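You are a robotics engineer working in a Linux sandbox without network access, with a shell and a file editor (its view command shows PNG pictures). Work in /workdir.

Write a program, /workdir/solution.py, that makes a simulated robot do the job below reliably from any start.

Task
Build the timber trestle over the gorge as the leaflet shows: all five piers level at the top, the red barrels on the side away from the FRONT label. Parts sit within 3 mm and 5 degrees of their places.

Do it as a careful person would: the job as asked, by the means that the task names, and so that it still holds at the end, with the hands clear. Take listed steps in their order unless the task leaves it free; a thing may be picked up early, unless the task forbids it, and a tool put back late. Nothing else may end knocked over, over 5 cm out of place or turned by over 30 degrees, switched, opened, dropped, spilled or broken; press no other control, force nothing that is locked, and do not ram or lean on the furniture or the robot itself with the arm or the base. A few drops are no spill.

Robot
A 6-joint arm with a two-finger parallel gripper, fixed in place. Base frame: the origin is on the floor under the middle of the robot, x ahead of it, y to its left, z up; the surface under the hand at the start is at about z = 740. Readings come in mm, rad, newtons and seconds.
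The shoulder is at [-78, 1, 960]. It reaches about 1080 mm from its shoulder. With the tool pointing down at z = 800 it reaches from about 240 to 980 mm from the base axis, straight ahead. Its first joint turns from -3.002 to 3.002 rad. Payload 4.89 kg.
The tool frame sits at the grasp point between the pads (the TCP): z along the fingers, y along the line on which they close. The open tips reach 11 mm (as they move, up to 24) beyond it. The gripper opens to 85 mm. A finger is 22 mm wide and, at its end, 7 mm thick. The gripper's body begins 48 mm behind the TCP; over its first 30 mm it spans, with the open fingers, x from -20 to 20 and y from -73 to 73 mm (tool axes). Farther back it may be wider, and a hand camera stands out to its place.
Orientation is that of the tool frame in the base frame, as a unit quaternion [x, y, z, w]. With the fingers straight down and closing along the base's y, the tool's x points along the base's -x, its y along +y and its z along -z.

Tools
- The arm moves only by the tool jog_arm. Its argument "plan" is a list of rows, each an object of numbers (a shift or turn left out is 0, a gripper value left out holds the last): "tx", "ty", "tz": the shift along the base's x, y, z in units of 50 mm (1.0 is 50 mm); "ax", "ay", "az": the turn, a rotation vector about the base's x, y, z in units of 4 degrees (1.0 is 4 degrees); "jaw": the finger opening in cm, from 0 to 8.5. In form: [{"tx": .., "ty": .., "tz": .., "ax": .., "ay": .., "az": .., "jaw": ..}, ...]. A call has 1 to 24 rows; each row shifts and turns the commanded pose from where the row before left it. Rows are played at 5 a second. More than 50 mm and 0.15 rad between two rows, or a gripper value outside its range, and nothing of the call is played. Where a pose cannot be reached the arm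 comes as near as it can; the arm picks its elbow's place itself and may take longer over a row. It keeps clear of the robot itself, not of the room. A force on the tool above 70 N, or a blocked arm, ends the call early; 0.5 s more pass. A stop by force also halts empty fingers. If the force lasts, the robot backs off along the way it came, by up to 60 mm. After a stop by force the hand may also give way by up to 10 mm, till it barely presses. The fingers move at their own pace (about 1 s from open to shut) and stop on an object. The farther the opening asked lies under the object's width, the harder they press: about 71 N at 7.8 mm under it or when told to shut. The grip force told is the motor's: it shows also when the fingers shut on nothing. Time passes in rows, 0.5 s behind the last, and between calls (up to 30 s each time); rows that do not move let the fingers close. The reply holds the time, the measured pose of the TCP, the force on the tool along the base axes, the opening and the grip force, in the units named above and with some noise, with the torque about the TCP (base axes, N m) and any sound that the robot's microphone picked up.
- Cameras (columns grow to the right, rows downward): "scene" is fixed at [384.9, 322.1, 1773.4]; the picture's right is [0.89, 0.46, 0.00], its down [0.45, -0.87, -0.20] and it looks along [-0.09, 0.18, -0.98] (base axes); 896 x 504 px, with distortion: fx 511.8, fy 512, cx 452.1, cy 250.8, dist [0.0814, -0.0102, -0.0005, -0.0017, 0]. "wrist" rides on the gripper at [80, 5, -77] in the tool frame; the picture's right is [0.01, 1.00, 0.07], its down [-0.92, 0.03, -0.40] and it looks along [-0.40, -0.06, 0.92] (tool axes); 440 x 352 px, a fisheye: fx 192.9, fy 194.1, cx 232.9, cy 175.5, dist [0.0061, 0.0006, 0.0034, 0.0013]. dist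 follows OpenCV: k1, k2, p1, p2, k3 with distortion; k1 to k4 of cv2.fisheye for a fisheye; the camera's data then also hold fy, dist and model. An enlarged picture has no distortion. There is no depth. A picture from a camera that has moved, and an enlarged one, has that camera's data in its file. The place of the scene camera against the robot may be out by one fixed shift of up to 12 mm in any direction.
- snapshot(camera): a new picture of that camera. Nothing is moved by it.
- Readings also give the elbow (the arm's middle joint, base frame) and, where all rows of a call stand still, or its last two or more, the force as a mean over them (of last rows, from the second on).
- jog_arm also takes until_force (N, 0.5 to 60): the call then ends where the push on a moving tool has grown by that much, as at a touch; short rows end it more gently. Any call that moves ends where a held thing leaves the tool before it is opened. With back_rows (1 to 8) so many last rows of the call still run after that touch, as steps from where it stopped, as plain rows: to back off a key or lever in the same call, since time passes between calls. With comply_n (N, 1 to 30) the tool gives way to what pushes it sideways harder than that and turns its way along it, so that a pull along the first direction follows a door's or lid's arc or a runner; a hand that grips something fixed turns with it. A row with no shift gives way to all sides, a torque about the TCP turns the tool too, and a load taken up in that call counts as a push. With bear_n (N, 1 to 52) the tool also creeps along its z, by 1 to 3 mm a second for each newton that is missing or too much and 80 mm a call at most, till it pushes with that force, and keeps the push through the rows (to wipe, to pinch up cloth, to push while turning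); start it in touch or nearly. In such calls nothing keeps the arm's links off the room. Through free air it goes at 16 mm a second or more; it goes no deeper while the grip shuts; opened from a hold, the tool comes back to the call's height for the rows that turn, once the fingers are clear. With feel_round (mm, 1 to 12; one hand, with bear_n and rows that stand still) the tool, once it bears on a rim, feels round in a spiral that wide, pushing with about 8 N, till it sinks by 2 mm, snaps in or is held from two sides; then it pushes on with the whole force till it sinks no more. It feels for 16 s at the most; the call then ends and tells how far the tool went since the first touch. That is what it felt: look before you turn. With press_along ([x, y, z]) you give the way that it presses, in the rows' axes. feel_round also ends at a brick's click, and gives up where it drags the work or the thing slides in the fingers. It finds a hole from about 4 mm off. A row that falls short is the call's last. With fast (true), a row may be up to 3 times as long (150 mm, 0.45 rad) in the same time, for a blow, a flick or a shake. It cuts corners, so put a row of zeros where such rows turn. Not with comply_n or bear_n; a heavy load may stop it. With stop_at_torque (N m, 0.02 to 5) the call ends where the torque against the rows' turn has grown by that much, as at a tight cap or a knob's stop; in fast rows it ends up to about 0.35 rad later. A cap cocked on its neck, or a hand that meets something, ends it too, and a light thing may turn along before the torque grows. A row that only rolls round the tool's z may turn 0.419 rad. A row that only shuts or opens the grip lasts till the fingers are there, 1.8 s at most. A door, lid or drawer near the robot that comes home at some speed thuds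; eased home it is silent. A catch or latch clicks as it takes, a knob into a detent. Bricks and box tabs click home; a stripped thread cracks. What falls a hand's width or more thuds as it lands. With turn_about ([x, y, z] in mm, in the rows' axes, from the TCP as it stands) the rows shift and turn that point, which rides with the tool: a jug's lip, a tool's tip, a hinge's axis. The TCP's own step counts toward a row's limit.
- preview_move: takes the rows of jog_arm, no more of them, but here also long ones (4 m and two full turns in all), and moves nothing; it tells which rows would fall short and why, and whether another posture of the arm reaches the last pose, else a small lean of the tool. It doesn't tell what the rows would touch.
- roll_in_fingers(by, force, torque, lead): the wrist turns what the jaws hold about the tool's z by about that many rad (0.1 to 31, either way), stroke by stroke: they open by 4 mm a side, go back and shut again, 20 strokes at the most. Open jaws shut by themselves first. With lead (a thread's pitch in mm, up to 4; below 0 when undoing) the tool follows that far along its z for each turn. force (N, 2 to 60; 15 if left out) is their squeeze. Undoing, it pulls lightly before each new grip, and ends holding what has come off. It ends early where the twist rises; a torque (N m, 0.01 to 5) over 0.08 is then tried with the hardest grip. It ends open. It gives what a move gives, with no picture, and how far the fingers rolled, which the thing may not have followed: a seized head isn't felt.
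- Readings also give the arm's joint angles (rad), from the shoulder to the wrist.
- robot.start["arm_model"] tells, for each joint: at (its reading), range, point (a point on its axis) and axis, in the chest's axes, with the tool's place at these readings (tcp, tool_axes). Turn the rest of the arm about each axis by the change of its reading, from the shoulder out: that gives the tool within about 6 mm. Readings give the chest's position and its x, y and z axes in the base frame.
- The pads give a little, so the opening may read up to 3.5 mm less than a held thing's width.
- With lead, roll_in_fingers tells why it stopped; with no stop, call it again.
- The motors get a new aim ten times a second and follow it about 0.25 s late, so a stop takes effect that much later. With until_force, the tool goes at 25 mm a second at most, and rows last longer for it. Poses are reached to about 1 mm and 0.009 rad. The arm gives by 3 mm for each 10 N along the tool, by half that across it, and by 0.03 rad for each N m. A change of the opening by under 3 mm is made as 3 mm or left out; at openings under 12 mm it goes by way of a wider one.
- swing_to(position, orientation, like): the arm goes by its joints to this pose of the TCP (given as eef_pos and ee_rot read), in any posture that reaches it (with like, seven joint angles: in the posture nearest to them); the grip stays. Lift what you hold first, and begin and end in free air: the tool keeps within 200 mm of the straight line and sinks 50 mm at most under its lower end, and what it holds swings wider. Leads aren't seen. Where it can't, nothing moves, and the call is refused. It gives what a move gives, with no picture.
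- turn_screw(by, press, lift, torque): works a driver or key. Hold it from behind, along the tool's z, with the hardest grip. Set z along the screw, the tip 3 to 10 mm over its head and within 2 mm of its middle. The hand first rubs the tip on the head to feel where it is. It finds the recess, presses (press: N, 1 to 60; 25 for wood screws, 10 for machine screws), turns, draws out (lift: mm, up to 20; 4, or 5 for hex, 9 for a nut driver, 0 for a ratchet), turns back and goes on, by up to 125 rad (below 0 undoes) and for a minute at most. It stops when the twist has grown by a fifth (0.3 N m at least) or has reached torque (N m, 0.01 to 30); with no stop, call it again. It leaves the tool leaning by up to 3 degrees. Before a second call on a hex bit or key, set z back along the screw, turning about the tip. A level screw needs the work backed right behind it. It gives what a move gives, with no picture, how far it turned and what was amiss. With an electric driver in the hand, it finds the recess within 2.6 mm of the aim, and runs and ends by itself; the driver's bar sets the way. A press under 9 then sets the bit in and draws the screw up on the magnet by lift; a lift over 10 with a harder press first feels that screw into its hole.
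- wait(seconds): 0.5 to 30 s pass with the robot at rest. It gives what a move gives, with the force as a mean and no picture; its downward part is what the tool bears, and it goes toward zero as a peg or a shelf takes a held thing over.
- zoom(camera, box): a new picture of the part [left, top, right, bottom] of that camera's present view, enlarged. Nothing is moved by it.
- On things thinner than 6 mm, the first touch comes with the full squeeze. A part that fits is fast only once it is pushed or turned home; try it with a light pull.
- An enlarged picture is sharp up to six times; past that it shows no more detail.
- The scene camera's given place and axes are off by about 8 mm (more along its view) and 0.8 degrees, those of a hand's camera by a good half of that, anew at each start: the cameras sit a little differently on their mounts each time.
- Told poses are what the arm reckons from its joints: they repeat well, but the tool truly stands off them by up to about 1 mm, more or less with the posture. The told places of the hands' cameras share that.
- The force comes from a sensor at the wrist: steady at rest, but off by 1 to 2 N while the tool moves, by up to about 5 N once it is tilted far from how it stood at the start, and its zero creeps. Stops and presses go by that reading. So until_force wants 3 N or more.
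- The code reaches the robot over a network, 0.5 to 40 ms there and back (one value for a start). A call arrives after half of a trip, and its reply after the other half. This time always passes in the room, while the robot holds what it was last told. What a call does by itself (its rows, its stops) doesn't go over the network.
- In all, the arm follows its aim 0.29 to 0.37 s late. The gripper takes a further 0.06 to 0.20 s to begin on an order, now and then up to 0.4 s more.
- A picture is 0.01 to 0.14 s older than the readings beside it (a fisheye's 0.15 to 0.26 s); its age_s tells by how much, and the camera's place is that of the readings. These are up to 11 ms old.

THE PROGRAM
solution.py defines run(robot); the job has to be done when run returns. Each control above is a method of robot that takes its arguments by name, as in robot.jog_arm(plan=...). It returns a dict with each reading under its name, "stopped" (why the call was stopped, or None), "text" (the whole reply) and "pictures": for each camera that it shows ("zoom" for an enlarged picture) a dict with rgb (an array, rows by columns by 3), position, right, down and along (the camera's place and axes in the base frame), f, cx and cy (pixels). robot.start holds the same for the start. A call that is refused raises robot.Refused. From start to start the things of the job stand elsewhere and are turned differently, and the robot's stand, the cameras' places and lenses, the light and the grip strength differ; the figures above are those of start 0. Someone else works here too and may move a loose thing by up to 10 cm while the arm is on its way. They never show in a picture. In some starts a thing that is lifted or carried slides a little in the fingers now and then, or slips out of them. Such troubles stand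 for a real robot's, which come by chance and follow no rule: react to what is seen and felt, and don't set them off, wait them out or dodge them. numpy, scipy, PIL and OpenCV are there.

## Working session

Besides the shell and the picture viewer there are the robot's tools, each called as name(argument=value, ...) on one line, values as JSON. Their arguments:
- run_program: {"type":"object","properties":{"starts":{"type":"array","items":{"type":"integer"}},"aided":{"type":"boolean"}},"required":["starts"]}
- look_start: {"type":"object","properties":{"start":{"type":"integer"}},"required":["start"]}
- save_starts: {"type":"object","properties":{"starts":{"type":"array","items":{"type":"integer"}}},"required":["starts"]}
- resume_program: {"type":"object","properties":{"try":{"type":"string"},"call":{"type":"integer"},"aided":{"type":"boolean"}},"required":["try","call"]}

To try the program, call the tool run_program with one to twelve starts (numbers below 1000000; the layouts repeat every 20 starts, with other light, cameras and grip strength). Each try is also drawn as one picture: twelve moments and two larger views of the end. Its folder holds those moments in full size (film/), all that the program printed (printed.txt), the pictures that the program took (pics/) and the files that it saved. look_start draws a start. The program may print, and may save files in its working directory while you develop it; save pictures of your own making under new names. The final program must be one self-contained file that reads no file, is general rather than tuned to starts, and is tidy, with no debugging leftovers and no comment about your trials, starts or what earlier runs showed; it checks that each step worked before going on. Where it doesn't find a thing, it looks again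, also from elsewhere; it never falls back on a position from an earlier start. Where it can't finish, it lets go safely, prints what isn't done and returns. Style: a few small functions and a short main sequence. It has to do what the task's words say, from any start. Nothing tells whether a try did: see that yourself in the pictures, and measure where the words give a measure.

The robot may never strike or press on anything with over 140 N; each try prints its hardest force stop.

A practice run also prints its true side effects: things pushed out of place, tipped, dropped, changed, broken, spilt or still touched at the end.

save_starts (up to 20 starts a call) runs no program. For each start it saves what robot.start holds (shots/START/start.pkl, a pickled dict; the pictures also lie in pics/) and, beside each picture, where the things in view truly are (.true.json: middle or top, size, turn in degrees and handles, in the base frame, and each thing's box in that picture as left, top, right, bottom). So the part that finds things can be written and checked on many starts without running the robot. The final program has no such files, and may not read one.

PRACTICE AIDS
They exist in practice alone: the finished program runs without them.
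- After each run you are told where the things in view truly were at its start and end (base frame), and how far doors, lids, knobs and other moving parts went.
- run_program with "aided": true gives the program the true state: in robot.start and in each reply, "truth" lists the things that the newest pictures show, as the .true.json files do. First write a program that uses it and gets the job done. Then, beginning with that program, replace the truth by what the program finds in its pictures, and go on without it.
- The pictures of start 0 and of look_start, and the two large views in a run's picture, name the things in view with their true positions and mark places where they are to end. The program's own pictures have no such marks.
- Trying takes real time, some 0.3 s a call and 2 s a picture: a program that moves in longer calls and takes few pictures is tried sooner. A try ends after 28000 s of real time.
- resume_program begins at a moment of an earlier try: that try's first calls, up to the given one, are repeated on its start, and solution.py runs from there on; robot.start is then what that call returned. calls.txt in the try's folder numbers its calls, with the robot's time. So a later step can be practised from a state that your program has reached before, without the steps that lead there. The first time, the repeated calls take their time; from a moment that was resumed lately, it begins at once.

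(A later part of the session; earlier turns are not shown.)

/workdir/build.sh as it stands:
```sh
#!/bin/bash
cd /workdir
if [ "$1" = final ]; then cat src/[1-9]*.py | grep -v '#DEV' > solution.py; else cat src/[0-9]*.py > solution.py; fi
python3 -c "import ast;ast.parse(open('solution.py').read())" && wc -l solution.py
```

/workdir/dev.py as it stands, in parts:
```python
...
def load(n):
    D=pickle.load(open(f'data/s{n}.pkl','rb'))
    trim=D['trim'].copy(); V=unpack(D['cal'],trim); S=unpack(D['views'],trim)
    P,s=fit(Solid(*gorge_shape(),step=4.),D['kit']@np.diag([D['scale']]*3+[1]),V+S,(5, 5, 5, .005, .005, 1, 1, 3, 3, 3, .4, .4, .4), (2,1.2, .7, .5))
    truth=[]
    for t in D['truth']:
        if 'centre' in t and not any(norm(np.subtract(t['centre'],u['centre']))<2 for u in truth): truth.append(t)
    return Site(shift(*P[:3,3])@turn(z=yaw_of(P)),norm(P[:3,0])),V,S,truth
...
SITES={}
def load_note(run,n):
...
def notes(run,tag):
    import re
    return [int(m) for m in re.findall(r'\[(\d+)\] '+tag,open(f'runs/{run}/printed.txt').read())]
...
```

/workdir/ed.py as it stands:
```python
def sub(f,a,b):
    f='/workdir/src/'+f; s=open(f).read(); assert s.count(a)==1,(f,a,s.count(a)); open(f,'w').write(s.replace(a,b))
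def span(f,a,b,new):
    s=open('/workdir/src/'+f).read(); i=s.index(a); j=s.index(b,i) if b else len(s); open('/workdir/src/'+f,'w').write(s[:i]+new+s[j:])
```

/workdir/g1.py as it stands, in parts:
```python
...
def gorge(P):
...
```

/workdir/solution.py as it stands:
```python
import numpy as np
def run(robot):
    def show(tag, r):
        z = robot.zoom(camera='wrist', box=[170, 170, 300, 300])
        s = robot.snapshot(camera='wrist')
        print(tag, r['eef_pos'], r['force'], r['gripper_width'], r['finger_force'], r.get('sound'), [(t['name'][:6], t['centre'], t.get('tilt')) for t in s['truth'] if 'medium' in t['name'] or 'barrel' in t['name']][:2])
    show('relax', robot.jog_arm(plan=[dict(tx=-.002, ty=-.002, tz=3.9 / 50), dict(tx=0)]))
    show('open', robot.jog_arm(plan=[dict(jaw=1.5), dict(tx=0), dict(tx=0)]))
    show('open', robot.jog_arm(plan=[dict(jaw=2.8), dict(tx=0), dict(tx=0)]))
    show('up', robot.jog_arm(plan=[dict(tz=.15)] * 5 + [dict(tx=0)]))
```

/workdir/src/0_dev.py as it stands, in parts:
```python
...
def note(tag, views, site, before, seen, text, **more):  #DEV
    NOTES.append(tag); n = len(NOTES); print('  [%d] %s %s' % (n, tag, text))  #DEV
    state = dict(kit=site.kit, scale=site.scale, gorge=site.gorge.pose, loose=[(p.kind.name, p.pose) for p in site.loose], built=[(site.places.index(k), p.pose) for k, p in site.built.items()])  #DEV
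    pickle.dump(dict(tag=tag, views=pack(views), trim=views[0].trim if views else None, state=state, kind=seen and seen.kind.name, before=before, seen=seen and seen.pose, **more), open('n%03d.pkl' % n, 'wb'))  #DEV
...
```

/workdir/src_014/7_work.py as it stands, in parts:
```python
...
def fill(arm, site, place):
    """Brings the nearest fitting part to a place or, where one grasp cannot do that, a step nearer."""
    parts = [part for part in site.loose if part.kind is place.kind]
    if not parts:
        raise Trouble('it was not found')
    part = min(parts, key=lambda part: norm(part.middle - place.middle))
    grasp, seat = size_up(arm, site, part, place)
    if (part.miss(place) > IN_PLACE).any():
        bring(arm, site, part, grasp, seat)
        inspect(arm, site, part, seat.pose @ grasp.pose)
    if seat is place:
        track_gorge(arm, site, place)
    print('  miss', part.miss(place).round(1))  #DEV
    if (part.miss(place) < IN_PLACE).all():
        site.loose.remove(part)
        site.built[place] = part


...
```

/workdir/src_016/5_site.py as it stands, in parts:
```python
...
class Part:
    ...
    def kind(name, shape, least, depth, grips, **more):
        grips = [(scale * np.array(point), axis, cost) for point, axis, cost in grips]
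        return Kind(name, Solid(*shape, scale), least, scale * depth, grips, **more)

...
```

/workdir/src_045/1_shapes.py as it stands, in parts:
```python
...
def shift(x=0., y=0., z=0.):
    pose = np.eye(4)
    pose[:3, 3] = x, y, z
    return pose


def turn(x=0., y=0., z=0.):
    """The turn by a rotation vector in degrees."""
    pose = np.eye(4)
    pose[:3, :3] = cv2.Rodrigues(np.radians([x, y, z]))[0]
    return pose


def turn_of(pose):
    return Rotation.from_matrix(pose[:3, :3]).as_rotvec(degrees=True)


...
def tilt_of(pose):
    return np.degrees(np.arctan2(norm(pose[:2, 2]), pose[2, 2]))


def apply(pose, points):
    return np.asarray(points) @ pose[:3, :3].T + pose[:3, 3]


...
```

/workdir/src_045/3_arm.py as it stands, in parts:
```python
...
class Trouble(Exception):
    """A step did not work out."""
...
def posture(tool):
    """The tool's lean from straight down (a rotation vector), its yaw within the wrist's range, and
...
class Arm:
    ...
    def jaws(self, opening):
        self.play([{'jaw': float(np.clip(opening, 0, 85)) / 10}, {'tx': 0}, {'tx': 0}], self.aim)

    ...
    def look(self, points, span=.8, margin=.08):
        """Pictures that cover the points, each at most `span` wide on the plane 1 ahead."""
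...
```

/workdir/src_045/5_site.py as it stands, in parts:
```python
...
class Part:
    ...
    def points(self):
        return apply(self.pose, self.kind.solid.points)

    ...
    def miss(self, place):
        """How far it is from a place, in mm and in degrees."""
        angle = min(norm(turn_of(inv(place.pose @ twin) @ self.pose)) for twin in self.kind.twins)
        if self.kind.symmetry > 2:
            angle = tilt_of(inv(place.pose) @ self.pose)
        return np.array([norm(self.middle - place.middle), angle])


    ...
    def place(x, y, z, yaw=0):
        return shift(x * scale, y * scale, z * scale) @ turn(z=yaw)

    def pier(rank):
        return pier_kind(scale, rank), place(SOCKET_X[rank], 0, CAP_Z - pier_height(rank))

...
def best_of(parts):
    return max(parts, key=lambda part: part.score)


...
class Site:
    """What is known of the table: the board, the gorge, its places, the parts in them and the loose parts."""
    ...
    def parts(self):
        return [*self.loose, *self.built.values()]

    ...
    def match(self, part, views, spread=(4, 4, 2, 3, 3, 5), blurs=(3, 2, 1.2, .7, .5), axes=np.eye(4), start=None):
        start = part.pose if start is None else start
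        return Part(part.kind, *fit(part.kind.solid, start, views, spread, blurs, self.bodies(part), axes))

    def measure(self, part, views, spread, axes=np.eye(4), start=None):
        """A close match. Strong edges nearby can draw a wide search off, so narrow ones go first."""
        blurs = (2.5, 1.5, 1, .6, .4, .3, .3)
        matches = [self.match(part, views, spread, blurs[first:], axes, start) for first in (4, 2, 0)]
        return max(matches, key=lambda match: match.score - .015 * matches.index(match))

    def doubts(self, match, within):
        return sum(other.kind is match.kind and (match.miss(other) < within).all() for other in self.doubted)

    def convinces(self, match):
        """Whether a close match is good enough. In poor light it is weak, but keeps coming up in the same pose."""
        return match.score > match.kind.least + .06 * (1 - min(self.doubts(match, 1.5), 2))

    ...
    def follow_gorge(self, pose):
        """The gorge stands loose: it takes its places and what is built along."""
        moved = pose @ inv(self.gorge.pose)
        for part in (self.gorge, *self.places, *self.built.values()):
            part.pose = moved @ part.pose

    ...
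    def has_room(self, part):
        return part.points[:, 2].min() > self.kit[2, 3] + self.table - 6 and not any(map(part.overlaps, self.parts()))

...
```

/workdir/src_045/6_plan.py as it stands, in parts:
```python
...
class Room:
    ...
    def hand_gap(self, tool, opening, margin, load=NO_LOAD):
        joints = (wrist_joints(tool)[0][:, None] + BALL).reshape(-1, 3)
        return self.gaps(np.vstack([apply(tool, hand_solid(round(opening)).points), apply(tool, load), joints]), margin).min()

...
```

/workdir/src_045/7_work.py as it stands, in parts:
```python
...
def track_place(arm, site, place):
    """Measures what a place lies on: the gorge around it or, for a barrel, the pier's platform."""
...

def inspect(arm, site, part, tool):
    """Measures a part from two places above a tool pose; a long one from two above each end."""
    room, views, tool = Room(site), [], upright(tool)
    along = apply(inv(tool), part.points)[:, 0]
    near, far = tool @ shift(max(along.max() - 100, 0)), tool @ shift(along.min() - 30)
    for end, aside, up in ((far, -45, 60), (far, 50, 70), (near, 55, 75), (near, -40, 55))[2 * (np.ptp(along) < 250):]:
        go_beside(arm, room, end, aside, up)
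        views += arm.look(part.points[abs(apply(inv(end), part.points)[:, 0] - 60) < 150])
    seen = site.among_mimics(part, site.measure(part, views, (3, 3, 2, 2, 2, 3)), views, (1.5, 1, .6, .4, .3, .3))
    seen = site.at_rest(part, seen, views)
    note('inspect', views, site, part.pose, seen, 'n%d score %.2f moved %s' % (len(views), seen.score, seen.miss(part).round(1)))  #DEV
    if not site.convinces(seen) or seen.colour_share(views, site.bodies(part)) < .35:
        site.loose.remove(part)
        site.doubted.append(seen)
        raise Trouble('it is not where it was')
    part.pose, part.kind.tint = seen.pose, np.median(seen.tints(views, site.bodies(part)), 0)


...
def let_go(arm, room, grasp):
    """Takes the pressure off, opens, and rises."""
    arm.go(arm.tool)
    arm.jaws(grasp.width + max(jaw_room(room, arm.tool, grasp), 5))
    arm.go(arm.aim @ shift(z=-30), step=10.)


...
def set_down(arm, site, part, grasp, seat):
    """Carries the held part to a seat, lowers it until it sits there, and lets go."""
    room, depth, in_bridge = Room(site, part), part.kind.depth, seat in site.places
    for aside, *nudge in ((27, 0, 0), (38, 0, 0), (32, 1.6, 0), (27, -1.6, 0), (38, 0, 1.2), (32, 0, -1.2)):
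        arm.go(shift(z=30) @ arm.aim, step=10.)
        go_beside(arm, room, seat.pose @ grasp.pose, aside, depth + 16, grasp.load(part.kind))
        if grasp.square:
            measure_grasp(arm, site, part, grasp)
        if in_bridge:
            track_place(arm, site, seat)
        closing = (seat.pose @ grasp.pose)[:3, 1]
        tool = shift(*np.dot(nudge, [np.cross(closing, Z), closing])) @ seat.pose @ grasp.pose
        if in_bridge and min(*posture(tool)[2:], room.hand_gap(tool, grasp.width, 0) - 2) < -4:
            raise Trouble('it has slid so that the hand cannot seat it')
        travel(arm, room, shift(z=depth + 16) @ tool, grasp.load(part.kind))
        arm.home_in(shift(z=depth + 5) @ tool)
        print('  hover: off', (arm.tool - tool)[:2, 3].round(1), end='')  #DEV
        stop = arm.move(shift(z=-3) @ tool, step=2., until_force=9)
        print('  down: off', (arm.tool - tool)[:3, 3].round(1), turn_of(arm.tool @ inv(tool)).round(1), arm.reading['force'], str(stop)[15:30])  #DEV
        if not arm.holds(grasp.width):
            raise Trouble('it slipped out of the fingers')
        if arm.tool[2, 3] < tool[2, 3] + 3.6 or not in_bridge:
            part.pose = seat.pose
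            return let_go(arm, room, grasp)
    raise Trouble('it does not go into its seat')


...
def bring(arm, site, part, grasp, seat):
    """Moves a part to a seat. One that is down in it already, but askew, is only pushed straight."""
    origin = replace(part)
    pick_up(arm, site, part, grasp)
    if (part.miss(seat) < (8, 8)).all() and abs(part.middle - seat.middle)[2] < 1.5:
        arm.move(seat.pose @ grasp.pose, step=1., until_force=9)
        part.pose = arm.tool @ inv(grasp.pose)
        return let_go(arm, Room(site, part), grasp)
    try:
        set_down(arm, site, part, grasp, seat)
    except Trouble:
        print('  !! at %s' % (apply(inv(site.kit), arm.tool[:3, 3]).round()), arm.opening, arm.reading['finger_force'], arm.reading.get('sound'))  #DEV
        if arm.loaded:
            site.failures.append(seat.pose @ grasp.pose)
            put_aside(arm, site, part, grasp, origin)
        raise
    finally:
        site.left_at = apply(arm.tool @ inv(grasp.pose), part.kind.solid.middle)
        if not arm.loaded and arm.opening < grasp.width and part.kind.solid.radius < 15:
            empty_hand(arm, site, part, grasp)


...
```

```bash
cd /workdir && grep -n -B4 -A6 'Trouble' runs/047_start129/printed.txt | tr -s ' ' | cut -c1-170 | head -70; head -14 runs/047_start129/printed.txt | cut -c1-900; grep inspect runs/047_start129/printed.txt | awk '{printf "%s %s; ", $1, $5}'
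```

```text
46- [13] held n2 3s score 0.53 slid [ 0.2 -0.4 -0.5] [ 0.3 0.4 -0.2]
47- [14] gorge n1 score 0.63 off [ 0.4 -0.1 -0.3] -0.07
48- hover: off [-0.2 -0.2] down: off [-0.2 0.2 0.2] [ 0.1 0.2 -0. ] [0.2, -0.4, 1.3] 8: the force on
49- [15] inspect n2 score 0.43 moved [0.7 0.3]
50:Trouble: it is not where it was
51- [16] survey 
52- gorge in survey 0.53 [0.6 0. ]
53- settle 2.3 -> 2.1 []
54- [17] close [156. 0. 113.]
55-missing [] [('abutment', [163.0, 0.0, 73.0], 160, 0.41)]
56-Next: the abutment
57- call 222 t 298
58- plan: width 53.9 cost 0.0 at [ 6. 0. 18.] lean 50 -> 20, to place [194. 98.]
59- settle 2.0 -> 2.0 []
60- [18] inspect n2 score 0.28 moved [3.3 3.6]
61:Trouble: it is not where it was
62- settle 2.2 -> 2.2 []
63- settle 2.2 -> 2.1 []
64- settle 2.6 -> 2.3 []
65- [19] survey 
66- gorge in survey 0.54 [0.5 0. ]
67- settle 2.1 -> 2.3 []
--
76- settle 2.8 -> 2.8 []
77- settle 3.0 -> 3.0 []
78- settle 3.1 -> 3.3 []
79- [21] inspect n2 score 0.22 moved [1.3 1.1]
80:Trouble: it is not where it was
81- settle 3.3 -> 3.3 []
82- settle 3.6 -> 3.6 []
83- settle 3.2 -> 3.1 []
84- settle 3.6 -> 3.6 []
85- settle 3.4 -> 3.3 []
86- settle 4.1 -> 4.0 []
--
117- [27] held n2 2s score 0.47 slid [-0.8 0.4 0.5] [-0.3 -0.2 0. ]
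118- [28] gorge n2 score 0.56 off [-0.1 -0.1 0.2] 0.02
119- hover: off [-0.4 -0.2] down: off [-0.1 0.5 -0.3] [ 0.3 -0.1 0. ] [0.1, -0.3, 5.1] 
120- [29] inspect n2 score 0.32 moved [0.8 0.3]
121:Trouble: it is not where it was
122- settle 2.0 -> 1.9 []
123- settle 2.2 -> 2.0 []
124- [30] survey 
125- gorge in survey 0.55 [0.3 0.1]
126- settle 2.2 -> 2.0 []
127- [31] close [-53. 7. 96.]
--
143- [35] held n2 2s score 0.51 slid [-0.2 0.1 -0.5] [-0.1 -0.1 -0. ]
144- [36] gorge n2 score 0.54 off [ 0. -0.2 0.2] -0.02
145- hover: off [-0.3 0.3] down: off [-0.1 0.5 -0.4] [ 0.1 -0.2 0.1] [0.6, -0.7, 4.8] 
146- [37] inspect n2 score 0.30 moved [0.7 0.2]
147:Trouble: it is not where it was
148- [38] survey 
149- gorge in survey 0.55 [0.4 0.1]
150- [39] close [52. 6. 89.]
151-missing [] []
152-Next: the tall pier
153- call 561 t 654
spot 0 0.5422222222222222
  settle 2.4 -> 2.2 []
  settle 2.5 -> 2.4 []
  settle 2.3 -> 2.1 []
gorge support 0.6131622587770879
  settle 2.0 -> 2.1 []
  settle 2.1 -> 2.0 []
  settle 2.6 -> 2.4 []
  settle 2.2 -> 2.4 []
  settle 2.8 -> 2.7 []
  [1] survey 
  gorge in survey 0.56 [0.4 0.1]
missing [] [('deck', [-279.0, -99.0, 6.0], 0, 0.62), ('deck', [284.0, -93.0, 6.0], 0, 0.58), ('stringer', [-44.0, -193.0, 5.0], 0, 0.59), ('stringer', [-3.0, -106.0, 5.0], 90, 0.59), ('abutment', [299.0, -215.0, 19.0], 13, 0.47), ('abutment', [-346.0, -219.0, 19.0], 11, 0.46), ('barrel', [-331.0, -154.0, 9.0], 0, 0.78), ('barrel', [302.0, -148.0, 8.0], 0, 0.64)]
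Next: the tallest pier
[2] 0.45; [5] 0.35; [7] 0.58; [10] 0.53; [12] 0.58; [15] 0.43; [18] 0.28; [21] 0.22; [24] 0.46; [26] 0.40; [29] 0.32; [32] 0.33; [34] 0.41; [37] 0.30; [40] 0.31; [42] 0.43; [45] 0.35; [47] 0.41; [50] 0.33; [52] 0.56; [55] 0.63; [58] 0.66; [61] 0.66; [63] 0.70; [66] 0.64; [68] 0.66; [71] 0.62; [73] 0.80; [76] 0.73; [77] 0.74; [80] 0.71; 
```

```bash
cd /workdir && cat res.py | head -30; ls runs/046_start126 runs/046_start126/film | head -40; cat ed.py; grep -n "doubts\|track_place\|carriers" src/*.py | cut -c1-170
```

```text
# res.py RUN NOTE  < code : solution.py that restores the site of that note and runs the code (default: build on)
import sys,pickle,subprocess,textwrap,numpy as np
run,n=sys.argv[1],int(sys.argv[2]); code=sys.stdin.read().strip() or 'build(arm, site)'
subprocess.run('./build.sh')
D=pickle.load(open(f'runs/{run}/n{n:03d}.pkl','rb')); st=D['state']
L=lambda a:'np.array(%s)'%np.round(a,7).tolist()
loose=list(st['loose'])
if D['tag'] in('inspect','sides'):
    i=min((i for i,(k,p) in enumerate(loose) if k==D['kind']),key=lambda i:np.linalg.norm((loose[i][1]-D['seen'])[:3,3])); loose.pop(i); loose.append((D['kind'],D['seen']))
open('solution.py','a').write(f'''

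def run(robot):
    robot.start['pictures'] = robot.snapshot(camera='wrist')['pictures']
    arm = Arm(robot); dev_start(robot); arm.trim[:] = {L(D['trim'])}; STEP[:] = [-1]
    site = Site({L(st['kit'])}, {st['scale']}); site.follow_gorge({L(st['gorge'])}); site.surveys = 2
    K = {{p.kind.name: p.kind for p in site.places}}
    site.loose = [{', '.join('Part(K[%r], %s)'%(k,L(p)) for k,p in loose)}]
    site.built = {{{', '.join('site.places[%d]: Part(site.places[%d].kind, %s)'%(i,i,L(p)) for i,p in st['built'])}}}
    part = site.loose[-1]; site.left_at = part.middle
    try:
{textwrap.indent(code,' '*8)}
    except Trouble as t: print('Stopped', t)
    print(' ' * 2500, 'BUILT', len(site.built), TROUBLES, 't %.0f' % (time.time() - T0))
''')
runs/046_start126:
calls.txt
film
film.png
pics
printed.txt
solution.py

runs/046_start126/film:
00_0s.png
01_37s.png
02_107s.png
03_152s.png
04_213s.png
05_300s.png
06_413s.png
07_572s.png
08_788s.png
09_927s.png
10_1085s.png
11_1205s.png
def sub(f,a,b):
    f='/workdir/src/'+f; s=open(f).read(); assert s.count(a)==1,(f,a,s.count(a)); open(f,'w').write(s.replace(a,b))
def span(f,a,b,new):
    s=open('/workdir/src/'+f).read(); i=s.index(a); j=s.index(b,i) if b else len(s); open('/workdir/src/'+f,'w').write(s[:i]+new+s[j:])
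src/5_site.py:251:        self.carriers = {self.places[k]: (self.places[j], inv(self.places[j].pose) @ self.places[k].pose)
src/5_site.py:299:    def doubts(self, match, within):
src/5_site.py:304:        return match.score > match.kind.least + .06 * (1 - min(self.doubts(match, 1.5), 2))
src/5_site.py:392:        for part in sorted(parts, key=lambda part: .06 * self.doubts(part, 12) - part.score):
src/7_work.py:38:def track_place(arm, site, place):
src/7_work.py:40:    if place in site.carriers:
src/7_work.py:41:        below, offset = site.carriers[place]
src/7_work.py:191:            track_place(arm, site, seat)
src/7_work.py:255:    if move.seat is place and place not in site.carriers:
src/7_work.py:256:        track_place(arm, site, place)
```

```bash
cd /workdir && export OMP_NUM_THREADS=1 OPENBLAS_NUM_THREADS=1 && python3 - <<'E'
from ed import *
span('7_work.py','def track_place','def inspect','''def measure_base(arm, site, base, near, spread, leans=(0,)):
    """The present pose of the gorge or a pier, from pictures of some of its points."""
    views = arm.look(base.points[near], span=1., margin=.03)
    seen = best_of(site.measure(base, views, spread, base.pose, base.pose @ turn(y=lean)) for lean in leans)
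    note('gorge', views, site, base.pose, seen, 'n%d score %.2f off %s %s' % (len(views), seen.score, (apply(seen.pose @ inv(base.pose), base.points[near].mean(0)) - base.points[near].mean(0)).round(1), turn_of(inv(base.pose) @ seen.pose).round(2)))  #DEV
    if seen.score < seen.kind.least:
        raise Trouble(f'the {base.kind.name} is not where it was')
    return seen.pose


def track_gorge(arm, site, place):
    """Measures the gorge around a place, and gives the place's pose."""
    near = norm((site.gorge.points - place.middle)[:, :2], axis=1) < place.kind.solid.radius + 60
    site.follow_gorge(measure_base(arm, site, site.gorge, near, (2, 2, .5, .01, .01, .5)))
    return place.pose


def track_pin(arm, site, place):
    """The pose of a barrel on its pin. The pier can lean along the bridge; the place stays that on the upright pier."""
    below, offset = site.carriers[place]
    near = norm(site.built[below].points - place.middle, axis=1) < 22
    pose = measure_base(arm, site, site.built[below], near, (1, 1, .3, .2, .7, .3), range(-6, 7, 2)) @ offset
    place.pose = place.pose @ shift(0, *(inv(place.pose) @ pose)[1:3, 3])
    return pose


''')
span('7_work.py','''        if in_bridge:
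            track_place''','        if in_bridge and min','''        goal = (track_pin if seat in site.carriers else track_gorge)(arm, site, seat) if in_bridge else seat.pose
        closing = (goal @ grasp.pose)[:3, 1]
        tool = shift(*np.dot(nudge, [np.cross(closing, Z), closing])) @ goal @ grasp.pose
''')
sub('7_work.py','''            part.pose = seat.pose
            return let_go''','''            part.pose = goal
            return let_go''')
sub('7_work.py','        track_place(arm, site, place)','        track_gorge(arm, site, place)')
sub('7_work.py','''    """Takes the pressure off, opens, and rises."""
    arm.go(arm.tool)
''','''    """Takes the pressure off, eases the grip so that no pad takes the part along, opens, and rises."""
    arm.go(arm.tool)
    arm.jaws(grasp.width + 1.5)
''')
sub('7_work.py','(part.miss(seat) < (8, 8))','(part.miss(seat) < (11, 9))')
sub('5_site.py','''        """Whether a close match is good enough. In poor light it is weak, but keeps coming up in the same pose."""
        return match.score > match.kind.least + .06 * (1 - min(self.doubts(match, 1.5), 2))''',
'''        """Whether a close match is good enough. In poor light it is weak, but fits a place or comes up again."""
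        in_place = any(place.kind is match.kind and (match.miss(place) < 1.5).all() for place in self.places)
        return match.score > match.kind.least + .06 * (1 - min(self.doubts(match, 1.5) + in_place, 2))''')
E
./build.sh
cat > t47.py <<'E'
from dev import *
import os
for run in sorted(os.listdir('runs')):
    if run[:3] not in('039','040','045','047'): continue
    out=[]
    for n in notes(run,'gorge'):
        D=pickle.load(open(f'runs/{run}/n{n:03d}.pkl','rb'))
        if 'pier' not in D['kind']: continue
        V,site,base,D=load_note(run,n)
        t=time.process_time()
        ms=[site.measure(base,V,(1,1,.3,.2,.7,.3),base.pose,base.pose@turn(y=l)) for l in range(-6,7,2)]
        b=best_of(ms); pl=[p for p in site.carriers if site.carriers[p][0].kind is base.kind][0]; off=site.carriers[pl][1]
        out.append('%.2f/%.2f d%.1f x%+.1f t%.1f'%(b.score,ms[3].score,norm((b.pose@off-ms[3].pose@off)[:3,3]),(inv(pl.pose)@b.pose@off)[0,3],turn_of(inv(pl.pose)@b.pose)[1]))
    print(run,' | '.join(out[:4]),'%.1fs'%(time.process_time()-t)); SITES.clear()
E
python3 t47.py
```

```text
1764 solution.py
039_start60 0.63/0.63 d0.0 x+0.7 t0.4 | 0.59/0.59 d0.0 x+1.2 t0.5 | 0.64/0.64 d0.0 x+0.2 t0.2 0.2s
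039_start63 0.65/0.65 d0.0 x+0.5 t1.6 | 0.52/0.51 d0.0 x+0.3 t-1.3 0.2s
039_start64 0.56/0.55 d0.0 x-0.4 t1.3 | 0.60/0.60 d0.0 x-0.1 t-1.4 0.2s
039_start65 0.72/0.71 d0.0 x+0.2 t1.4 | 0.65/0.65 d0.0 x-0.1 t-0.1 0.2s
039_start66 0.61/0.61 d0.0 x-0.2 t0.0 | 0.64/0.64 d0.0 x+0.4 t-0.1 0.2s
039_start67 0.61/0.61 d0.0 x+0.1 t-0.1 | 0.55/0.55 d0.0 x-0.3 t-0.1 0.2s
039_start68 0.42/0.42 d0.0 x+0.0 t0.3 | 0.43/0.43 d0.0 x+0.3 t0.1 0.2s
039_start70 0.53/0.53 d0.0 x+0.0 t0.2 | 0.55/0.54 d0.0 x+0.3 t-1.2 0.2s
039_start71 0.62/0.62 d0.0 x-0.9 t-0.1 | 0.56/0.56 d0.1 x-0.3 t1.1 0.2s
039_start73 0.54/0.54 d0.0 x+0.6 t0.1 | 0.55/0.55 d0.0 x+0.2 t-0.1 0.2s
040_start74 0.46/0.45 d0.1 x-0.1 t-1.5 | 0.56/0.56 d0.0 x+0.4 t-0.1 0.2s
040_start75 0.47/0.46 d0.0 x-0.4 t1.4 | 0.45/0.45 d0.0 x-0.5 t-0.1 0.2s
040_start76 0.58/0.58 d0.0 x-0.1 t1.4 | 0.61/0.61 d0.0 x-0.1 t-0.3 0.2s
040_start77 0.61/0.61 d0.1 x-0.0 t-1.2 | 0.46/0.45 d0.0 x+0.6 t-1.0 0.2s
040_start78 0.73/0.73 d0.0 x+0.4 t0.3 | 0.65/0.65 d0.0 x+0.5 t0.1 0.2s
040_start79 0.56/0.55 d0.1 x-0.1 t-1.4 | 0.58/0.57 d0.1 x+0.2 t1.0 0.2s
040_start80 0.69/0.69 d0.0 x+0.3 t0.3 | 0.70/0.70 d0.0 x+0.2 t0.0 0.2s
040_start81 0.65/0.63 d0.0 x+0.2 t1.2 | 0.64/0.64 d0.0 x-0.1 t-0.2 0.2s
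040_start82 0.68/0.68 d0.0 x-0.8 t-0.2 | 0.69/0.69 d0.0 x-0.4 t-0.1 0.2s
040_start88 0.69/0.69 d0.0 x+0.1 t0.2 | 0.58/0.57 d0.0 x+0.6 t-1.1 0.2s
040_start89 0.73/0.73 d0.0 x+0.3 t1.5 | 0.73/0.73 d0.0 x+0.2 t-0.1 0.2s
040_start92 0.66/0.66 d0.0 x+0.3 t0.2 | 0.67/0.67 d0.0 x-0.0 t0.2 0.2s
045_start65 0.72/0.72 d0.0 x-0.0 t-0.2 | 0.65/0.65 d0.0 x+0.4 t-0.1 0.2s
045_start68 0.44/0.44 d0.0 x+0.4 t-0.0 | 0.42/0.42 d0.0 x-0.1 t-0.1 0.2s
045_start76 0.69/0.69 d0.0 x+0.4 t0.1 | 0.68/0.67 d0.0 x+0.1 t-1.0 0.2s
045_start81 0.64/0.64 d0.0 x-0.4 t-0.1 | 0.63/0.63 d0.0 x-0.4 t-1.4 0.2s
045_start83 0.71/0.70 d0.0 x+0.8 t1.7 | 0.62/0.62 d0.0 x+0.9 t0.4 | 0.60/0.60 d0.0 x+1.2 t0.4 0.2s
045_start84 0.69/0.67 d0.1 x+0.2 t1.8 | 0.69/0.68 d0.0 x+0.2 t1.8 | 0.68/0.68 d0.0 x+0.2 t-0.1 0.2s
045_start85 0.70/0.70 d0.0 x-0.4 t-0.1 | 0.68/0.68 d0.0 x+0.0 t0.0 0.2s
045_start86 0.71/0.71 d0.0 x+1.0 t0.3 | 0.67/0.67 d0.0 x+0.3 t0.1 0.2s
045_start87 0.56/0.56 d0.0 x-0.3 t-0.1 | 0.57/0.57 d0.0 x+0.2 t-0.1 0.2s
045_start90 0.68/0.68 d0.0 x-0.3 t0.0 | 0.66/0.65 d0.0 x-0.1 t-1.3 0.2s
045_start98 0.58/0.58 d0.0 x+0.7 t0.2 | 0.62/0.62 d0.0 x+0.5 t0.2 0.2s
045_start99 0.57/0.57 d0.0 x+0.7 t0.0 | 0.62/0.62 d0.0 x+0.9 t-1.3 0.2s
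047_start126 0.54/0.54 d0.0 x+0.3 t0.0 | 0.52/0.16 d6.3 x-6.4 t-6.1 | 0.51/0.03 d5.9 x-6.5 t-6.0 | 0.63/0.20 d7.4 x-6.2 t-5.9 0.1s
047_start127 0.63/0.63 d0.0 x-0.2 t0.0 | 0.56/0.56 d0.0 x-0.2 t0.0 | 0.53/0.52 d0.1 x-0.1 t-1.5 0.2s
047_start129 0.47/0.46 d0.0 x+0.4 t1.5 | 0.53/0.53 d0.0 x+0.4 t-0.0 0.2s
```

```bash
cd /workdir && export OMP_NUM_THREADS=1 OPENBLAS_NUM_THREADS=1 && python3 - <<'E'
from ed import *
sub('7_work.py','''    seen = best_of(site.measure(base, views, spread, base.pose, base.pose @ turn(y=lean)) for lean in leans)
''','''    matches = [site.measure(base, views, spread, base.pose, base.pose @ turn(y=lean)) for lean in leans]
    seen = max(matches, key=lambda match: match.score - .02 * tilt_of(match.pose))
''')
sub('7_work.py','range(-6, 7, 2)','range(-6, 7, 3)')
E
echo "" | python3 res.py 047_start126 60
```

```text
1765 solution.py
```

resume_program(try="047_start126", call=494)

```text
start 126: the program ran to its end; ended at 1824 s after 1137 calls; force stops 0; side effects: none; picture: runs/051_start126/film.png
truly, at the start (base frame, mm): shortest timber pier middle [392.0, 883.0, 772.0], turned -165.0 degrees; medium timber pier middle [-185.0, 736.0, 787.0], turned 15.0 degrees; tallest timber pier middle [-127.0, 744.0, 796.0], turned -165.0 degrees; tall timber pier middle [334.0, 873.0, 792.0], turned 15.0 degrees; short timber pier middle [-240.0, 714.0, 778.0], turned -165.0 degrees; stone abutment middle [-282.0, 674.0, 765.0], turned 8.0 degrees; long stringer middle [164.0, 624.0, 756.0], turned -162.0 degrees; track deck middle [-161.0, 632.0, 757.0], turned -159.0 degrees; red water barrel middle [-148.0, 584.0, 760.0], turned 106.0 degrees; stone abutment middle [417.0, 780.0, 774.0], turned 118.0 degrees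; long stringer middle [185.0, 692.0, 756.0], turned -172.0 degrees; track deck middle [541.0, 755.0, 753.0], turned -62.0 degrees; red water barrel middle [467.0, 724.0, 760.0], turned 18.0 degrees
truly, at the end (base frame, mm): shortest timber pier middle [-1.0, 778.0, 829.0], turned -165.0 degrees; medium timber pier middle [50.0, 799.0, 820.0], turned 15.0 degrees; tallest timber pier middle [105.0, 806.0, 805.0], turned -165.0 degrees; tall timber pier middle [156.0, 826.0, 814.0], turned 15.0 degrees; short timber pier middle [210.0, 834.0, 823.0], turned -165.0 degrees; stone abutment middle [263.0, 848.0, 839.0], turned 15.0 degrees; long stringer middle [101.0, 822.0, 852.0], turned -165.0 degrees; track deck middle [22.0, 784.0, 860.0], turned -165.0 degrees; red water barrel middle [40.0, 837.0, 858.0], turned 100.0 degrees; stone abutment middle [-55.0, 764.0, 839.0], turned -165.0 degrees; long stringer middle [109.0, 791.0, 852.0], turned -165.0 degrees; track deck middle [187.0, 828.0, 860.0], turned -165.0 degrees; red water barrel middle [137.0, 954.0, 749.0], turned -65.0 degrees; plaster gorge middle [104.0, 806.0, 786.0], turned 15.0 degrees; trestle kit board middle [119.0, 749.0, 750.0], turned 15.0 degrees; trestle leaflet middle [59.0, 1053.0, 874.0], turned 14.0 degrees
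                                                                                                                                                                                                                                                                                                                                                                                                                                                                                                                                                                                                                                                                                                                                                                                                                                                                                                                                                                                                                                                                                                                                                                                                                                                                                                                                                                                                                                                                                                                                                                                                                                                                                                                                                                                                                                                                                                                                                                                                                              BUILT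 11 ['barrel: it has slid so that the hand cannot seat it @77', 'barrel: it has slid so that the hand cannot seat it @187', 'barrel: the medium pier is not where it was @279', 'barrel: it has slid so that the hand cannot seat it @375', 'barrel: it has slid so that the hand cannot seat it @491', 'barrel: it is not where it was @559', 'barrel: it is not where it was @638', 'barrel: it is not where it was @788', 'barrel: it is not where it was @897', 'barrel: the hand cannot get at it @1018', 'barrel: the hand cannot get at it @1079'] t 1067
```

```bash
cd /workdir && cat runs/051_start126/printed.txt | tr -s ' ' | cut -c1-170 | grep -v settle; echo "" | python3 res.py 047_start126 66
```

```text
 [1] survey 
 gorge in survey 0.65 [0.4 0.1]
 [2] close [-62. 46. 108.]
missing ['barrel'] []
Next: the barrel
 call 51 t 47
 plan: width 14.0 cost 0.0 at [ 0. -0. 4.] lean 0 -> 0, to place [0. 0.]
 [3] inspect n2 score 0.72 moved [0.2 0.2]
 width 13.9 of 14.0, force 16
 [4] held n1 1s score 0.60 slid [-0.1 -0.3 -0.3] [0. 0.2 0. ]
 [5] gorge n1 score 0.28 off [-6.2 -0.7 -0.1] [-0.02 -3.51 0.16]
 !! at [-27. 45. 167.] 13.9 16.5 None
 [6] held n1 1s score 0.60 slid [0.1 0. 0.2] [ 0. -0.1 -0. ]
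 hover: off [-0.2 0. ] down: off [-0.2 0.3 0.1] [ 0.1 -0.3 -0.1] [0.8, -2.3, 6.6] 
Trouble: it has slid so that the hand cannot seat it
 [7] survey 
 gorge in survey 0.63 [0.2 0. ]
 [8] close [-145. -193. 39.]
missing ['barrel'] []
Next: the barrel
 call 130 t 114
 t0 0.87 +3.6/4 t180 0.70 -3.5/4 [9] sides -> 0
 plan: width 14.0 cost 4.0 at [-3. 7. 6.] lean 10 -> 10, to place [0. 0.]
 [10] inspect n2 score 0.83 moved [0.2 0. ]
 width 13.9 of 14.0, force 15
 [11] held n1 1s score 0.64 slid [-0.1 -0.1 -0. ] [-0.1 0.1 -0. ]
 [12] gorge n1 score 0.51 off [-6.3 -0.9 -0.3] [-0.03 -5.87 0. ]
 hover: off [-0.4 -0.3] down: off [-0.4 -0.1 11.5] [-0.2 -0.1 -0.4] [0.6, -0.1, 2.3] 5: the force on
 [13] held n1 1s score 0.61 slid [ 1. -0.1 -6.9] [0. 1.3 0. ]
 [14] gorge n1 score 0.49 off [-6.6 -1.4 -0.1] [-0.01 -3.77 0.18]
 !! at [-94. 43. 168.] 13.9 18.6 None
 [15] held n1 1s score 0.63 slid [-4. -0.1 -4.6] [ -0.1 -21.9 -0. ]
 hover: off [-0.1 0. ] down: off [-0.1 -0.1 9.7] [ 0. -0. 0.2] [-0.1, 0.8, -0.2] 4: the force on
Trouble: it has slid so that the hand cannot seat it
 [16] survey 
 gorge in survey 0.67 [0.2 0. ]
 [17] close [-144. -179. 45.]
missing ['barrel'] [('barrel', [-145.0, -201.0, 9.0], 0, 0.82)]
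Next: the barrel
 call 240 t 236
 t0 0.86 +3.7/4 t180 0.69 -3.6/4 [18] sides -> 0
 plan: width 14.0 cost 0.0 at [0. 1. 4.] lean 10 -> 10, to place [0. 0.]
 [19] inspect n2 score 0.85 moved [0.4 0. ]
 width 13.9 of 14.0, force 16
 [20] held n1 1s score 0.54 slid [ 0.1 -0.3 0.1] [ 0.1 0.2 -0. ]
 [21] gorge n1 score 0.27 off [-6.2 -1.5 -0.1] [ 0.02 -3.66 0.21]
 !! at [-28. 43. 158.] 13.9 16.3 None
 [22] held n1 0s score 0.59 slid [0. 0.1 0.1] [ 0.1 -0. -0. ]
 hover: off [-0.2 -0. ] down: off [-0.3 0.3 0.4] [ 0.4 0. -0.2] [0.5, -1.3, 7.6] 
Trouble: the medium pier is not where it was
 [23] survey 
 gorge in survey 0.65 [0.3 0. ]
 [24] close [-146. -198. 39.]
missing ['barrel'] []
Next: the barrel
 call 332 t 308
 t0 0.82 +3.5/4 t180 0.66 -3.5/4 [25] sides -> 0
 plan: width 14.0 cost 1.5 at [0. 2. 7.] lean 30 -> 30, to place [0. 0.]
 [26] inspect n2 score 0.83 moved [0.3 0. ]
 width 13.9 of 14.0, force 15
 [27] held n1 1s score 0.55 slid [ 2.6 -0.1 -4.3] [-0.1 -1.6 -0. ]
 [28] gorge n1 score 0.38 off [ 0.5 -0.3 0. ] [ 0.01 0.12 -0.04]
 !! at [-28. 36. 158.] 13.9 19.3 None
 [29] held n1 1s score 0.56 slid [-0.7 -0.4 0.7] [-0.1 0.2 -0. ]
 hover: off [-0. 0.3] down: off [-0. 0.2 4.1] [ 0.1 0.2 -0.3] [-0.1, 1.3, 0.4] 8: the force on
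Trouble: it has slid so that the hand cannot seat it
 [30] survey 
 gorge in survey 0.65 [0.1 0.1]
 [31] close [-145. -177. 39.]
missing ['barrel'] []
Next: the barrel
 call 428 t 388
 t0 0.84 +3.5/4 t180 0.68 -3.5/4 [32] sides -> 0
 plan: width 14.0 cost 4.0 at [ 0. -1. 9.] lean 10 -> 10, to place [0. 0.]
 [33] inspect n2 score 0.85 moved [0.3 0. ]
 width 13.6 of 14.0, force 16
 [34] held n1 0s score 0.61 slid [-0.1 -0.1 -0.3] [-0. 0.2 -0. ]
 [35] gorge n1 score 0.37 off [-6.5 -1.3 -0.3] [-0.01 -5.97 -0.03]
 hover: off [-0.2 0.1] down: off [ 0.2 -0.6 10. ] [-0.3 0.2 0.1] [0.5, 0.5, 2.4] 6: the force on
 [36] held n1 1s score 0.54 slid [ 0.5 0.1 -7. ] [0. 0.8 0. ]
 [37] gorge n1 score 0.40 off [-7.6 -2. -0.4] [-0. -6.34 0.06]
 !! at [-20. 38. 170.] 13.6 16.2 None
 [38] held n1 1s score 0.58 slid [ 0.9 -0.3 -1.6] [ 0. -0.7 0. ]
 hover: off [-0.4 0. ] down: off [-0.2 -0.1 1.2] [-0.3 -0.1 0. ] [0.1, 0.9, -0.3] 9: the force on
Trouble: it has slid so that the hand cannot seat it
 [39] survey 
 gorge in survey 0.65 [0.1 0.1]
 [40] close [-146. -188. 40.]
missing ['barrel'] []
Next: the barrel
 call 544 t 515
 t0 0.63 +3.5/4 t180 0.50 -3.4/4 [41] sides -> 0
 plan: width 14.0 cost 6.5 at [-3. 8. 13.] lean 20 -> 20, to place [0. 0.]
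 [42] inspect n2 score 0.00 moved [1.3 0. ]
Trouble: it is not where it was
 [43] survey 
 gorge in survey 0.66 [0.4 0. ]
 [44] close [-146. -188. 40.]
missing [] [('barrel', [-84.0, -175.0, 7.0], 93, 0.76), ('barrel', [-48.0, 87.0, 9.0], 0, 0.48)]
Next: the barrel
 call 624 t 572
 t0 0.01 +1.2/2 t180 0.01 -1.2/2 [45] sides -> 0
 [46] inspect n2 score 0.14 moved [4.2 0. ]
Trouble: it is not where it was
 [47] survey 
 gorge in survey 0.64 [0.2 0. ]
 [48] close [-146. -188. 40.]
missing ['barrel'] []
Next: the barrel
 call 704 t 629
 t92 0.75 +1.9/2 t88 0.68 -2.0/2 [49] sides -> 92
 plan: width 14.0 cost 4.0 at [ 0. -5. 3.] lean 52 -> 20, to place [271. 20.]
 [50] inspect n2 score 0.82 moved [0.8 0.3]
 width 13.6 of 14.0, force 15
 [51] held n1 1s score 0.62 slid [-0.1 0.1 -0.1] [-0.1 -0.2 0. ]
 hover: off [-0.2 -0.2] down: off [-0.1 -0. 0.5] [0.2 0.3 0.1] [0.8, -1.1, 7.2] 
 [52] inspect n2 score 0.82 moved [0.5 0. ]
 miss [274. 0.]
Next: the barrel
 call 750 t 699
 t0 0.84 +3.5/4 t180 0.67 -3.5/4 [53] sides -> 0
 plan: width 14.0 cost 4.0 at [-3. 8. 12.] lean 30 -> 30, to place [0. 0.]
 [54] inspect n2 score 0.83 moved [0.5 0. ]
 width 13.9 of 14.0, force 16
 [55] held n1 1s score 0.50 slid [ 2.7 -0.3 -4.7] [-0.1 -2.5 -0. ]
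 [56] gorge n1 score 0.43 off [ 6.6 -0.5 -0.3] [ 0.04 6.06 -0.01]
 hover: off [0. 0.1] down: off [ 0.7 -0.4 3. ] [0. 0.2 0.1] [0.1, 0.3, 0.3] 9: the force on
 [57] inspect n2 score 0.18 moved [2.6 0.3]
Trouble: it is not where it was
 [58] survey 
 gorge in survey 0.67 [0.4 0. ]
 [59] close [-39. 28. 135.]
missing [] [('barrel', [-67.0, 45.0, 108.0], 10, 0.87), ('barrel', [70.0, 134.0, -2.0], 90, 0.57)]
Next: the barrel
 call 842 t 782
 hindered by deck
 plan: width 55.7 cost 1.0 at [-20. 0. 3.] lean 0 -> 0, to place [477. 90.]
 mimics 0.62 0.44 0.45 0.42 0.56
 [60] inspect n3 score 0.68 moved [1.6 0.4]
 width 55.5 of 55.7, force 48
 [61] held n6 5s score 0.81 slid [-0.7 -0.3 -0.3] [-0.1 -0.2 0.3]
 hover: off [0.2 0.2] down: off [0.2 0. 0.6] [-0.1 0.1 0.2] [0.4, 0.5, 0.1] 9: the force on
 mimics 0.65 0.58 0.55 0.56 0.58
 [62] inspect n2 score 0.67 moved [0.4 0.1]
 miss [476.4 89.8]
 t4 0.13 +3.3/4 t171 0.08 -3.7/4 [63] sides -> 4
 plan: width 14.0 cost 1.5 at [0. 1. 7.] lean 14 -> 10, to place [272. 0.]
 [64] inspect n2 score 0.20 moved [2.9 0.3]
Trouble: it is not where it was
 [65] survey 
 gorge in survey 0.65 [0.2 0. ]
 [66] close [ 364. -123. 37.]
missing ['barrel'] []
Next: the deck
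 call 961 t 907
 plan: width 55.7 cost 0.0 at [0. 0. 3.] lean 1 -> 0, to place [0. 0.]
 mimics 0.67 0.62 0.55 0.55 0.62
 [67] inspect n4 score 0.73 moved [0.2 1.1]
 width 55.5 of 55.7, force 49
 [68] held n6 8s score 0.78 slid [ 0.1 -0.1 -0. ] [-0.3 0.1 0.3]
 [69] gorge n2 score 0.75 off [-0. 0.3 -0.1] [-0. -0. 0.16]
 hover: off [-0.5 -0.2] down: off [-0.3 0.4 -0.3] [-0.1 0.1 0.3] [0.5, -0.5, 5.9] 
 mimics 0.61 0.48 0.36 0.39 0.53
 [70] inspect n4 score 0.71 moved [0.5 0.3]
 [71] gorge n2 score 0.72 off [ 0.1 0.2 -0.1] [ 0. 0. -0.11]
 miss [0.5 0.4]
Next: the barrel
 call 1011 t 966
 t90 0.65 +0.0/0 t92 0.70 +0.0/0 [72] sides -> 92
 [73] inspect n2 score 0.70 moved [0.7 0.2]
Trouble: the hand cannot get at it
 [74] survey 
 gorge in survey 0.63 [0.5 0. ]
 [75] close [-86. 1. 138.]
missing ['barrel'] []
Next: the barrel
 call 1072 t 1012
 t90 0.64 +0.0/0 t90 0.64 +0.0/0 [76] sides -> 90
 [77] inspect n2 score 0.63 moved [1. 0.3]
Trouble: the hand cannot get at it
 [78] survey 
 gorge in survey 0.65 [0.2 0. ]
 [79] close [-86. 1. 138.]
missing ['barrel'] []
Stopped the barrel could not be placed
 BUILT 11 ['barrel: it has slid so that the hand cannot seat it @77', 'barrel: it has slid so that the hand cannot seat it @187', 'barrel: the medium pier is not where it
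1765 solution.py
```

resume_program(try="047_start126", call=530)

```text
start 126: the program ran to its end; ended at 923 s after 216 calls; force stops 0; side effects: none; picture: runs/052_start126/film.png
truly, at the start (base frame, mm): shortest timber pier middle [392.0, 883.0, 772.0], turned -165.0 degrees; medium timber pier middle [-185.0, 736.0, 787.0], turned 15.0 degrees; tallest timber pier middle [-127.0, 744.0, 796.0], turned -165.0 degrees; tall timber pier middle [334.0, 873.0, 792.0], turned 15.0 degrees; short timber pier middle [-240.0, 714.0, 778.0], turned -165.0 degrees; stone abutment middle [-282.0, 674.0, 765.0], turned 8.0 degrees; long stringer middle [164.0, 624.0, 756.0], turned -162.0 degrees; track deck middle [-161.0, 632.0, 757.0], turned -159.0 degrees; red water barrel middle [-148.0, 584.0, 760.0], turned 106.0 degrees; stone abutment middle [417.0, 780.0, 774.0], turned 118.0 degrees; long stringer middle [185.0, 692.0, 756.0], turned -172.0 degrees; track deck middle [541.0, 755.0, 753.0], turned -62.0 degrees; red water barrel middle [467.0, 724.0, 760.0], turned 18.0 degrees
truly, at the end (base frame, mm): shortest timber pier middle [-1.0, 778.0, 829.0], turned -165.0 degrees; medium timber pier middle [50.0, 799.0, 820.0], turned 15.0 degrees; tallest timber pier middle [104.0, 806.0, 805.0], turned -165.0 degrees; tall timber pier middle [156.0, 826.0, 814.0], turned 15.0 degrees; short timber pier middle [210.0, 834.0, 823.0], turned -165.0 degrees; stone abutment middle [263.0, 848.0, 839.0], turned 15.0 degrees; long stringer middle [101.0, 822.0, 852.0], turned -165.0 degrees; track deck middle [23.0, 785.0, 860.0], turned -165.0 degrees; red water barrel middle [40.0, 836.0, 858.0], turned 127.0 degrees;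 stone abutment middle [-54.0, 764.0, 839.0], turned -165.0 degrees; long stringer middle [109.0, 791.0, 852.0], turned -165.0 degrees; track deck middle [186.0, 828.0, 860.0], turned -165.0 degrees; red water barrel middle [145.0, 865.0, 858.0], turned 19.0 degrees
                                                                                                                                                                                                                                                                                                                                                                                                                                                                                                                                                                                                                                                                                                                                                                                                                                                                                                                                                                                                                                                                                                                                                                                                                                                                                                                                                                                                                                                                                                                                                                                                                                                                                                                                                                                                                                                                                                                                                                                                                                                                                                                                                                                                                     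                                                                                                                                                                                                                                                                                                    BUILT 13 ['barrel: it has slid so that the hand cannot seat it @60'] t 236
```

```bash
cd /workdir && cat runs/052_start126/printed.txt | tr -s ' ' | cut -c1-170 | grep -v settle
```

```text
 [1] survey 
 gorge in survey 0.65 [0.3 0.1]
missing [] []
Next: the barrel
 call 31 t 58
 plan: width 14.0 cost 0.0 at [ 0. -0. 4.] lean 0 -> 0, to place [0. 0.]
 [2] inspect n2 score 0.85 moved [0.4 0. ]
 width 13.9 of 14.0, force 16
 [3] held n1 1s score 0.59 slid [-0.1 -0.2 0. ] [ 0. -0.1 0. ]
 [4] gorge n1 score 0.52 off [-6.3 -1. -0.4] [-0.02 -6.01 -0.01]
 !! at [-27. 45. 168.] 13.9 16.3 None
 [5] held n1 1s score 0.61 slid [-0.4 0.1 0.7] [0. 0.5 0. ]
 hover: off [ 0.4 -0.2] down: off [ 0.2 -0. -0.1] [-0.1 -0.2 -0.1] [0.0, -1.3, 7.2] 
Trouble: it has slid so that the hand cannot seat it
 [6] survey 
 gorge in survey 0.62 [0.4 0.1]
missing [] []
Next: the barrel
 call 93 t 108
 plan: width 14.0 cost 4.0 at [-3. 7. 6.] lean 10 -> 10, to place [0. 0.]
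 [7] inspect n2 score 0.83 moved [0.4 0.1]
 width 13.9 of 14.0, force 15
 [8] held n1 1s score 0.61 slid [-0.3 -0.2 0.4] [-0. -0.3 -0. ]
 [9] gorge n1 score 0.57 off [-5.9 -0.9 -0.2] [-0.03 -3.63 0.21]
 hover: off [ 0.3 -0.4] down: off [ 0.3 -0.1 0.9] [ 0.1 -0.2 -0.3] [0.4, 0.8, 7.4] 
 [10] inspect n2 score 0.71 moved [1.7 1.5]
 miss [7.3 5.2]
Next: the barrel
 call 128 t 144
 t6 0.81 +3.6/4 t174 0.66 -3.7/4 [11] sides -> 6
 plan: width 14.0 cost 4.0 at [-3. 7. 6.] lean 13 -> 10, to place [0. 0.]
 [12] inspect n2 score 0.81 moved [0.6 0.7]
 width 13.9 of 14.0, force 16
 [13] inspect n2 score 0.72 moved [0.5 0.5]
 miss [1.1 0.4]
Next: the barrel
 call 156 t 185
 plan: width 14.0 cost 0.0 at [ 0. -0. 4.] lean 0 -> 0, to place [0. 0.]
 [14] inspect n2 score 0.80 moved [0.2 0.2]
 width 13.9 of 14.0, force 17
 [15] held n1 1s score 0.57 slid [-0.1 -0. -0. ] [ 0. -0.1 0. ]
 [16] gorge n1 score 0.47 off [-0.2 0.3 0. ] [-0.01 -0. 0.01]
 hover: off [0.2 0.1] down: off [0.1 0.3 0.4] [0.3 0.1 0.1] [0.0, 0.1, 5.8] 
 [17] inspect n2 score 0.84 moved [0.8 0.2]
 miss [0.8 0.1]
 [18] survey 
 gorge in survey 0.66 [0.2 0. ]
missing [] []
 BUILT 13 ['barrel: it has slid so that the hand cannot seat it @60'] t 236
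```

```bash
cd /workdir && export OMP_NUM_THREADS=1 OPENBLAS_NUM_THREADS=1 && cat > t48.py <<'E'
from dev import *
site=Site(shift(200,600,750),.95)
for k,p in enumerate(site.places):
    site.built={q:replace(q) for q in site.places if q is not p}
    fr=[((apply(inv(o.pose),p.flesh)>o.kind.solid.corners.min(0)-1)&(apply(inv(o.pose),p.flesh)<o.kind.solid.corners.max(0)+1)).all(1).mean() for o in site.built.values()]
    print(p.kind.name,site.has_room(p),np.round(max(fr),2))
E
python3 t48.py
python3 - <<'E'
from ed import *
sub('5_site.py','''        return part.points[:, 2].min() > self.kit[2, 3] + self.table - 6 and not any(map(part.overlaps, self.parts()))''',
'''        """Whether a match lies above the table and clear of all parts but those that it can be built on."""
        others = [other for other in self.parts() if other in self.loose or other.kind.layer >= part.kind.layer]
        return part.points[:, 2].min() > self.kit[2, 3] + self.table - 6 and not any(map(part.overlaps, others))''')
sub('7_work.py','''        closing = (goal @ grasp.pose)[:3, 1]
        tool = shift(*np.dot(nudge, [np.cross(closing, Z), closing])) @ goal @ grasp.pose
        if in_bridge and min(*posture(tool)[2:], room.hand_gap(tool, grasp.width, 0) - 2) < -4:
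            raise Trouble('it has slid so that the hand cannot seat it')
''','''        hand = seat.pose @ grasp.pose
        if in_bridge and min(*posture(hand)[2:], room.hand_gap(hand, grasp.width, 0) - 2) < -4:
            raise Trouble('it has slid so that the hand cannot seat it')
        tool = shift(*np.dot(nudge, [np.cross(hand[:3, 1], Z), hand[:3, 1]])) @ goal @ grasp.pose
''')
E
echo fixed; python3 t48.py | tail -2; echo "" | python3 res.py 047_start126 60
```

```text
tallest pier True 0.01
abutment True 0.0
abutment True 0.0
medium pier True 0.02
tall pier True 0.02
shortest pier True 0.01
short pier True 0.01
stringer False 0.26
stringer False 0.26
deck True 0.09
deck True 0.09
barrel False 0.47
barrel False 0.47
fixed
barrel True 0.47
barrel True 0.47
1767 solution.py
```

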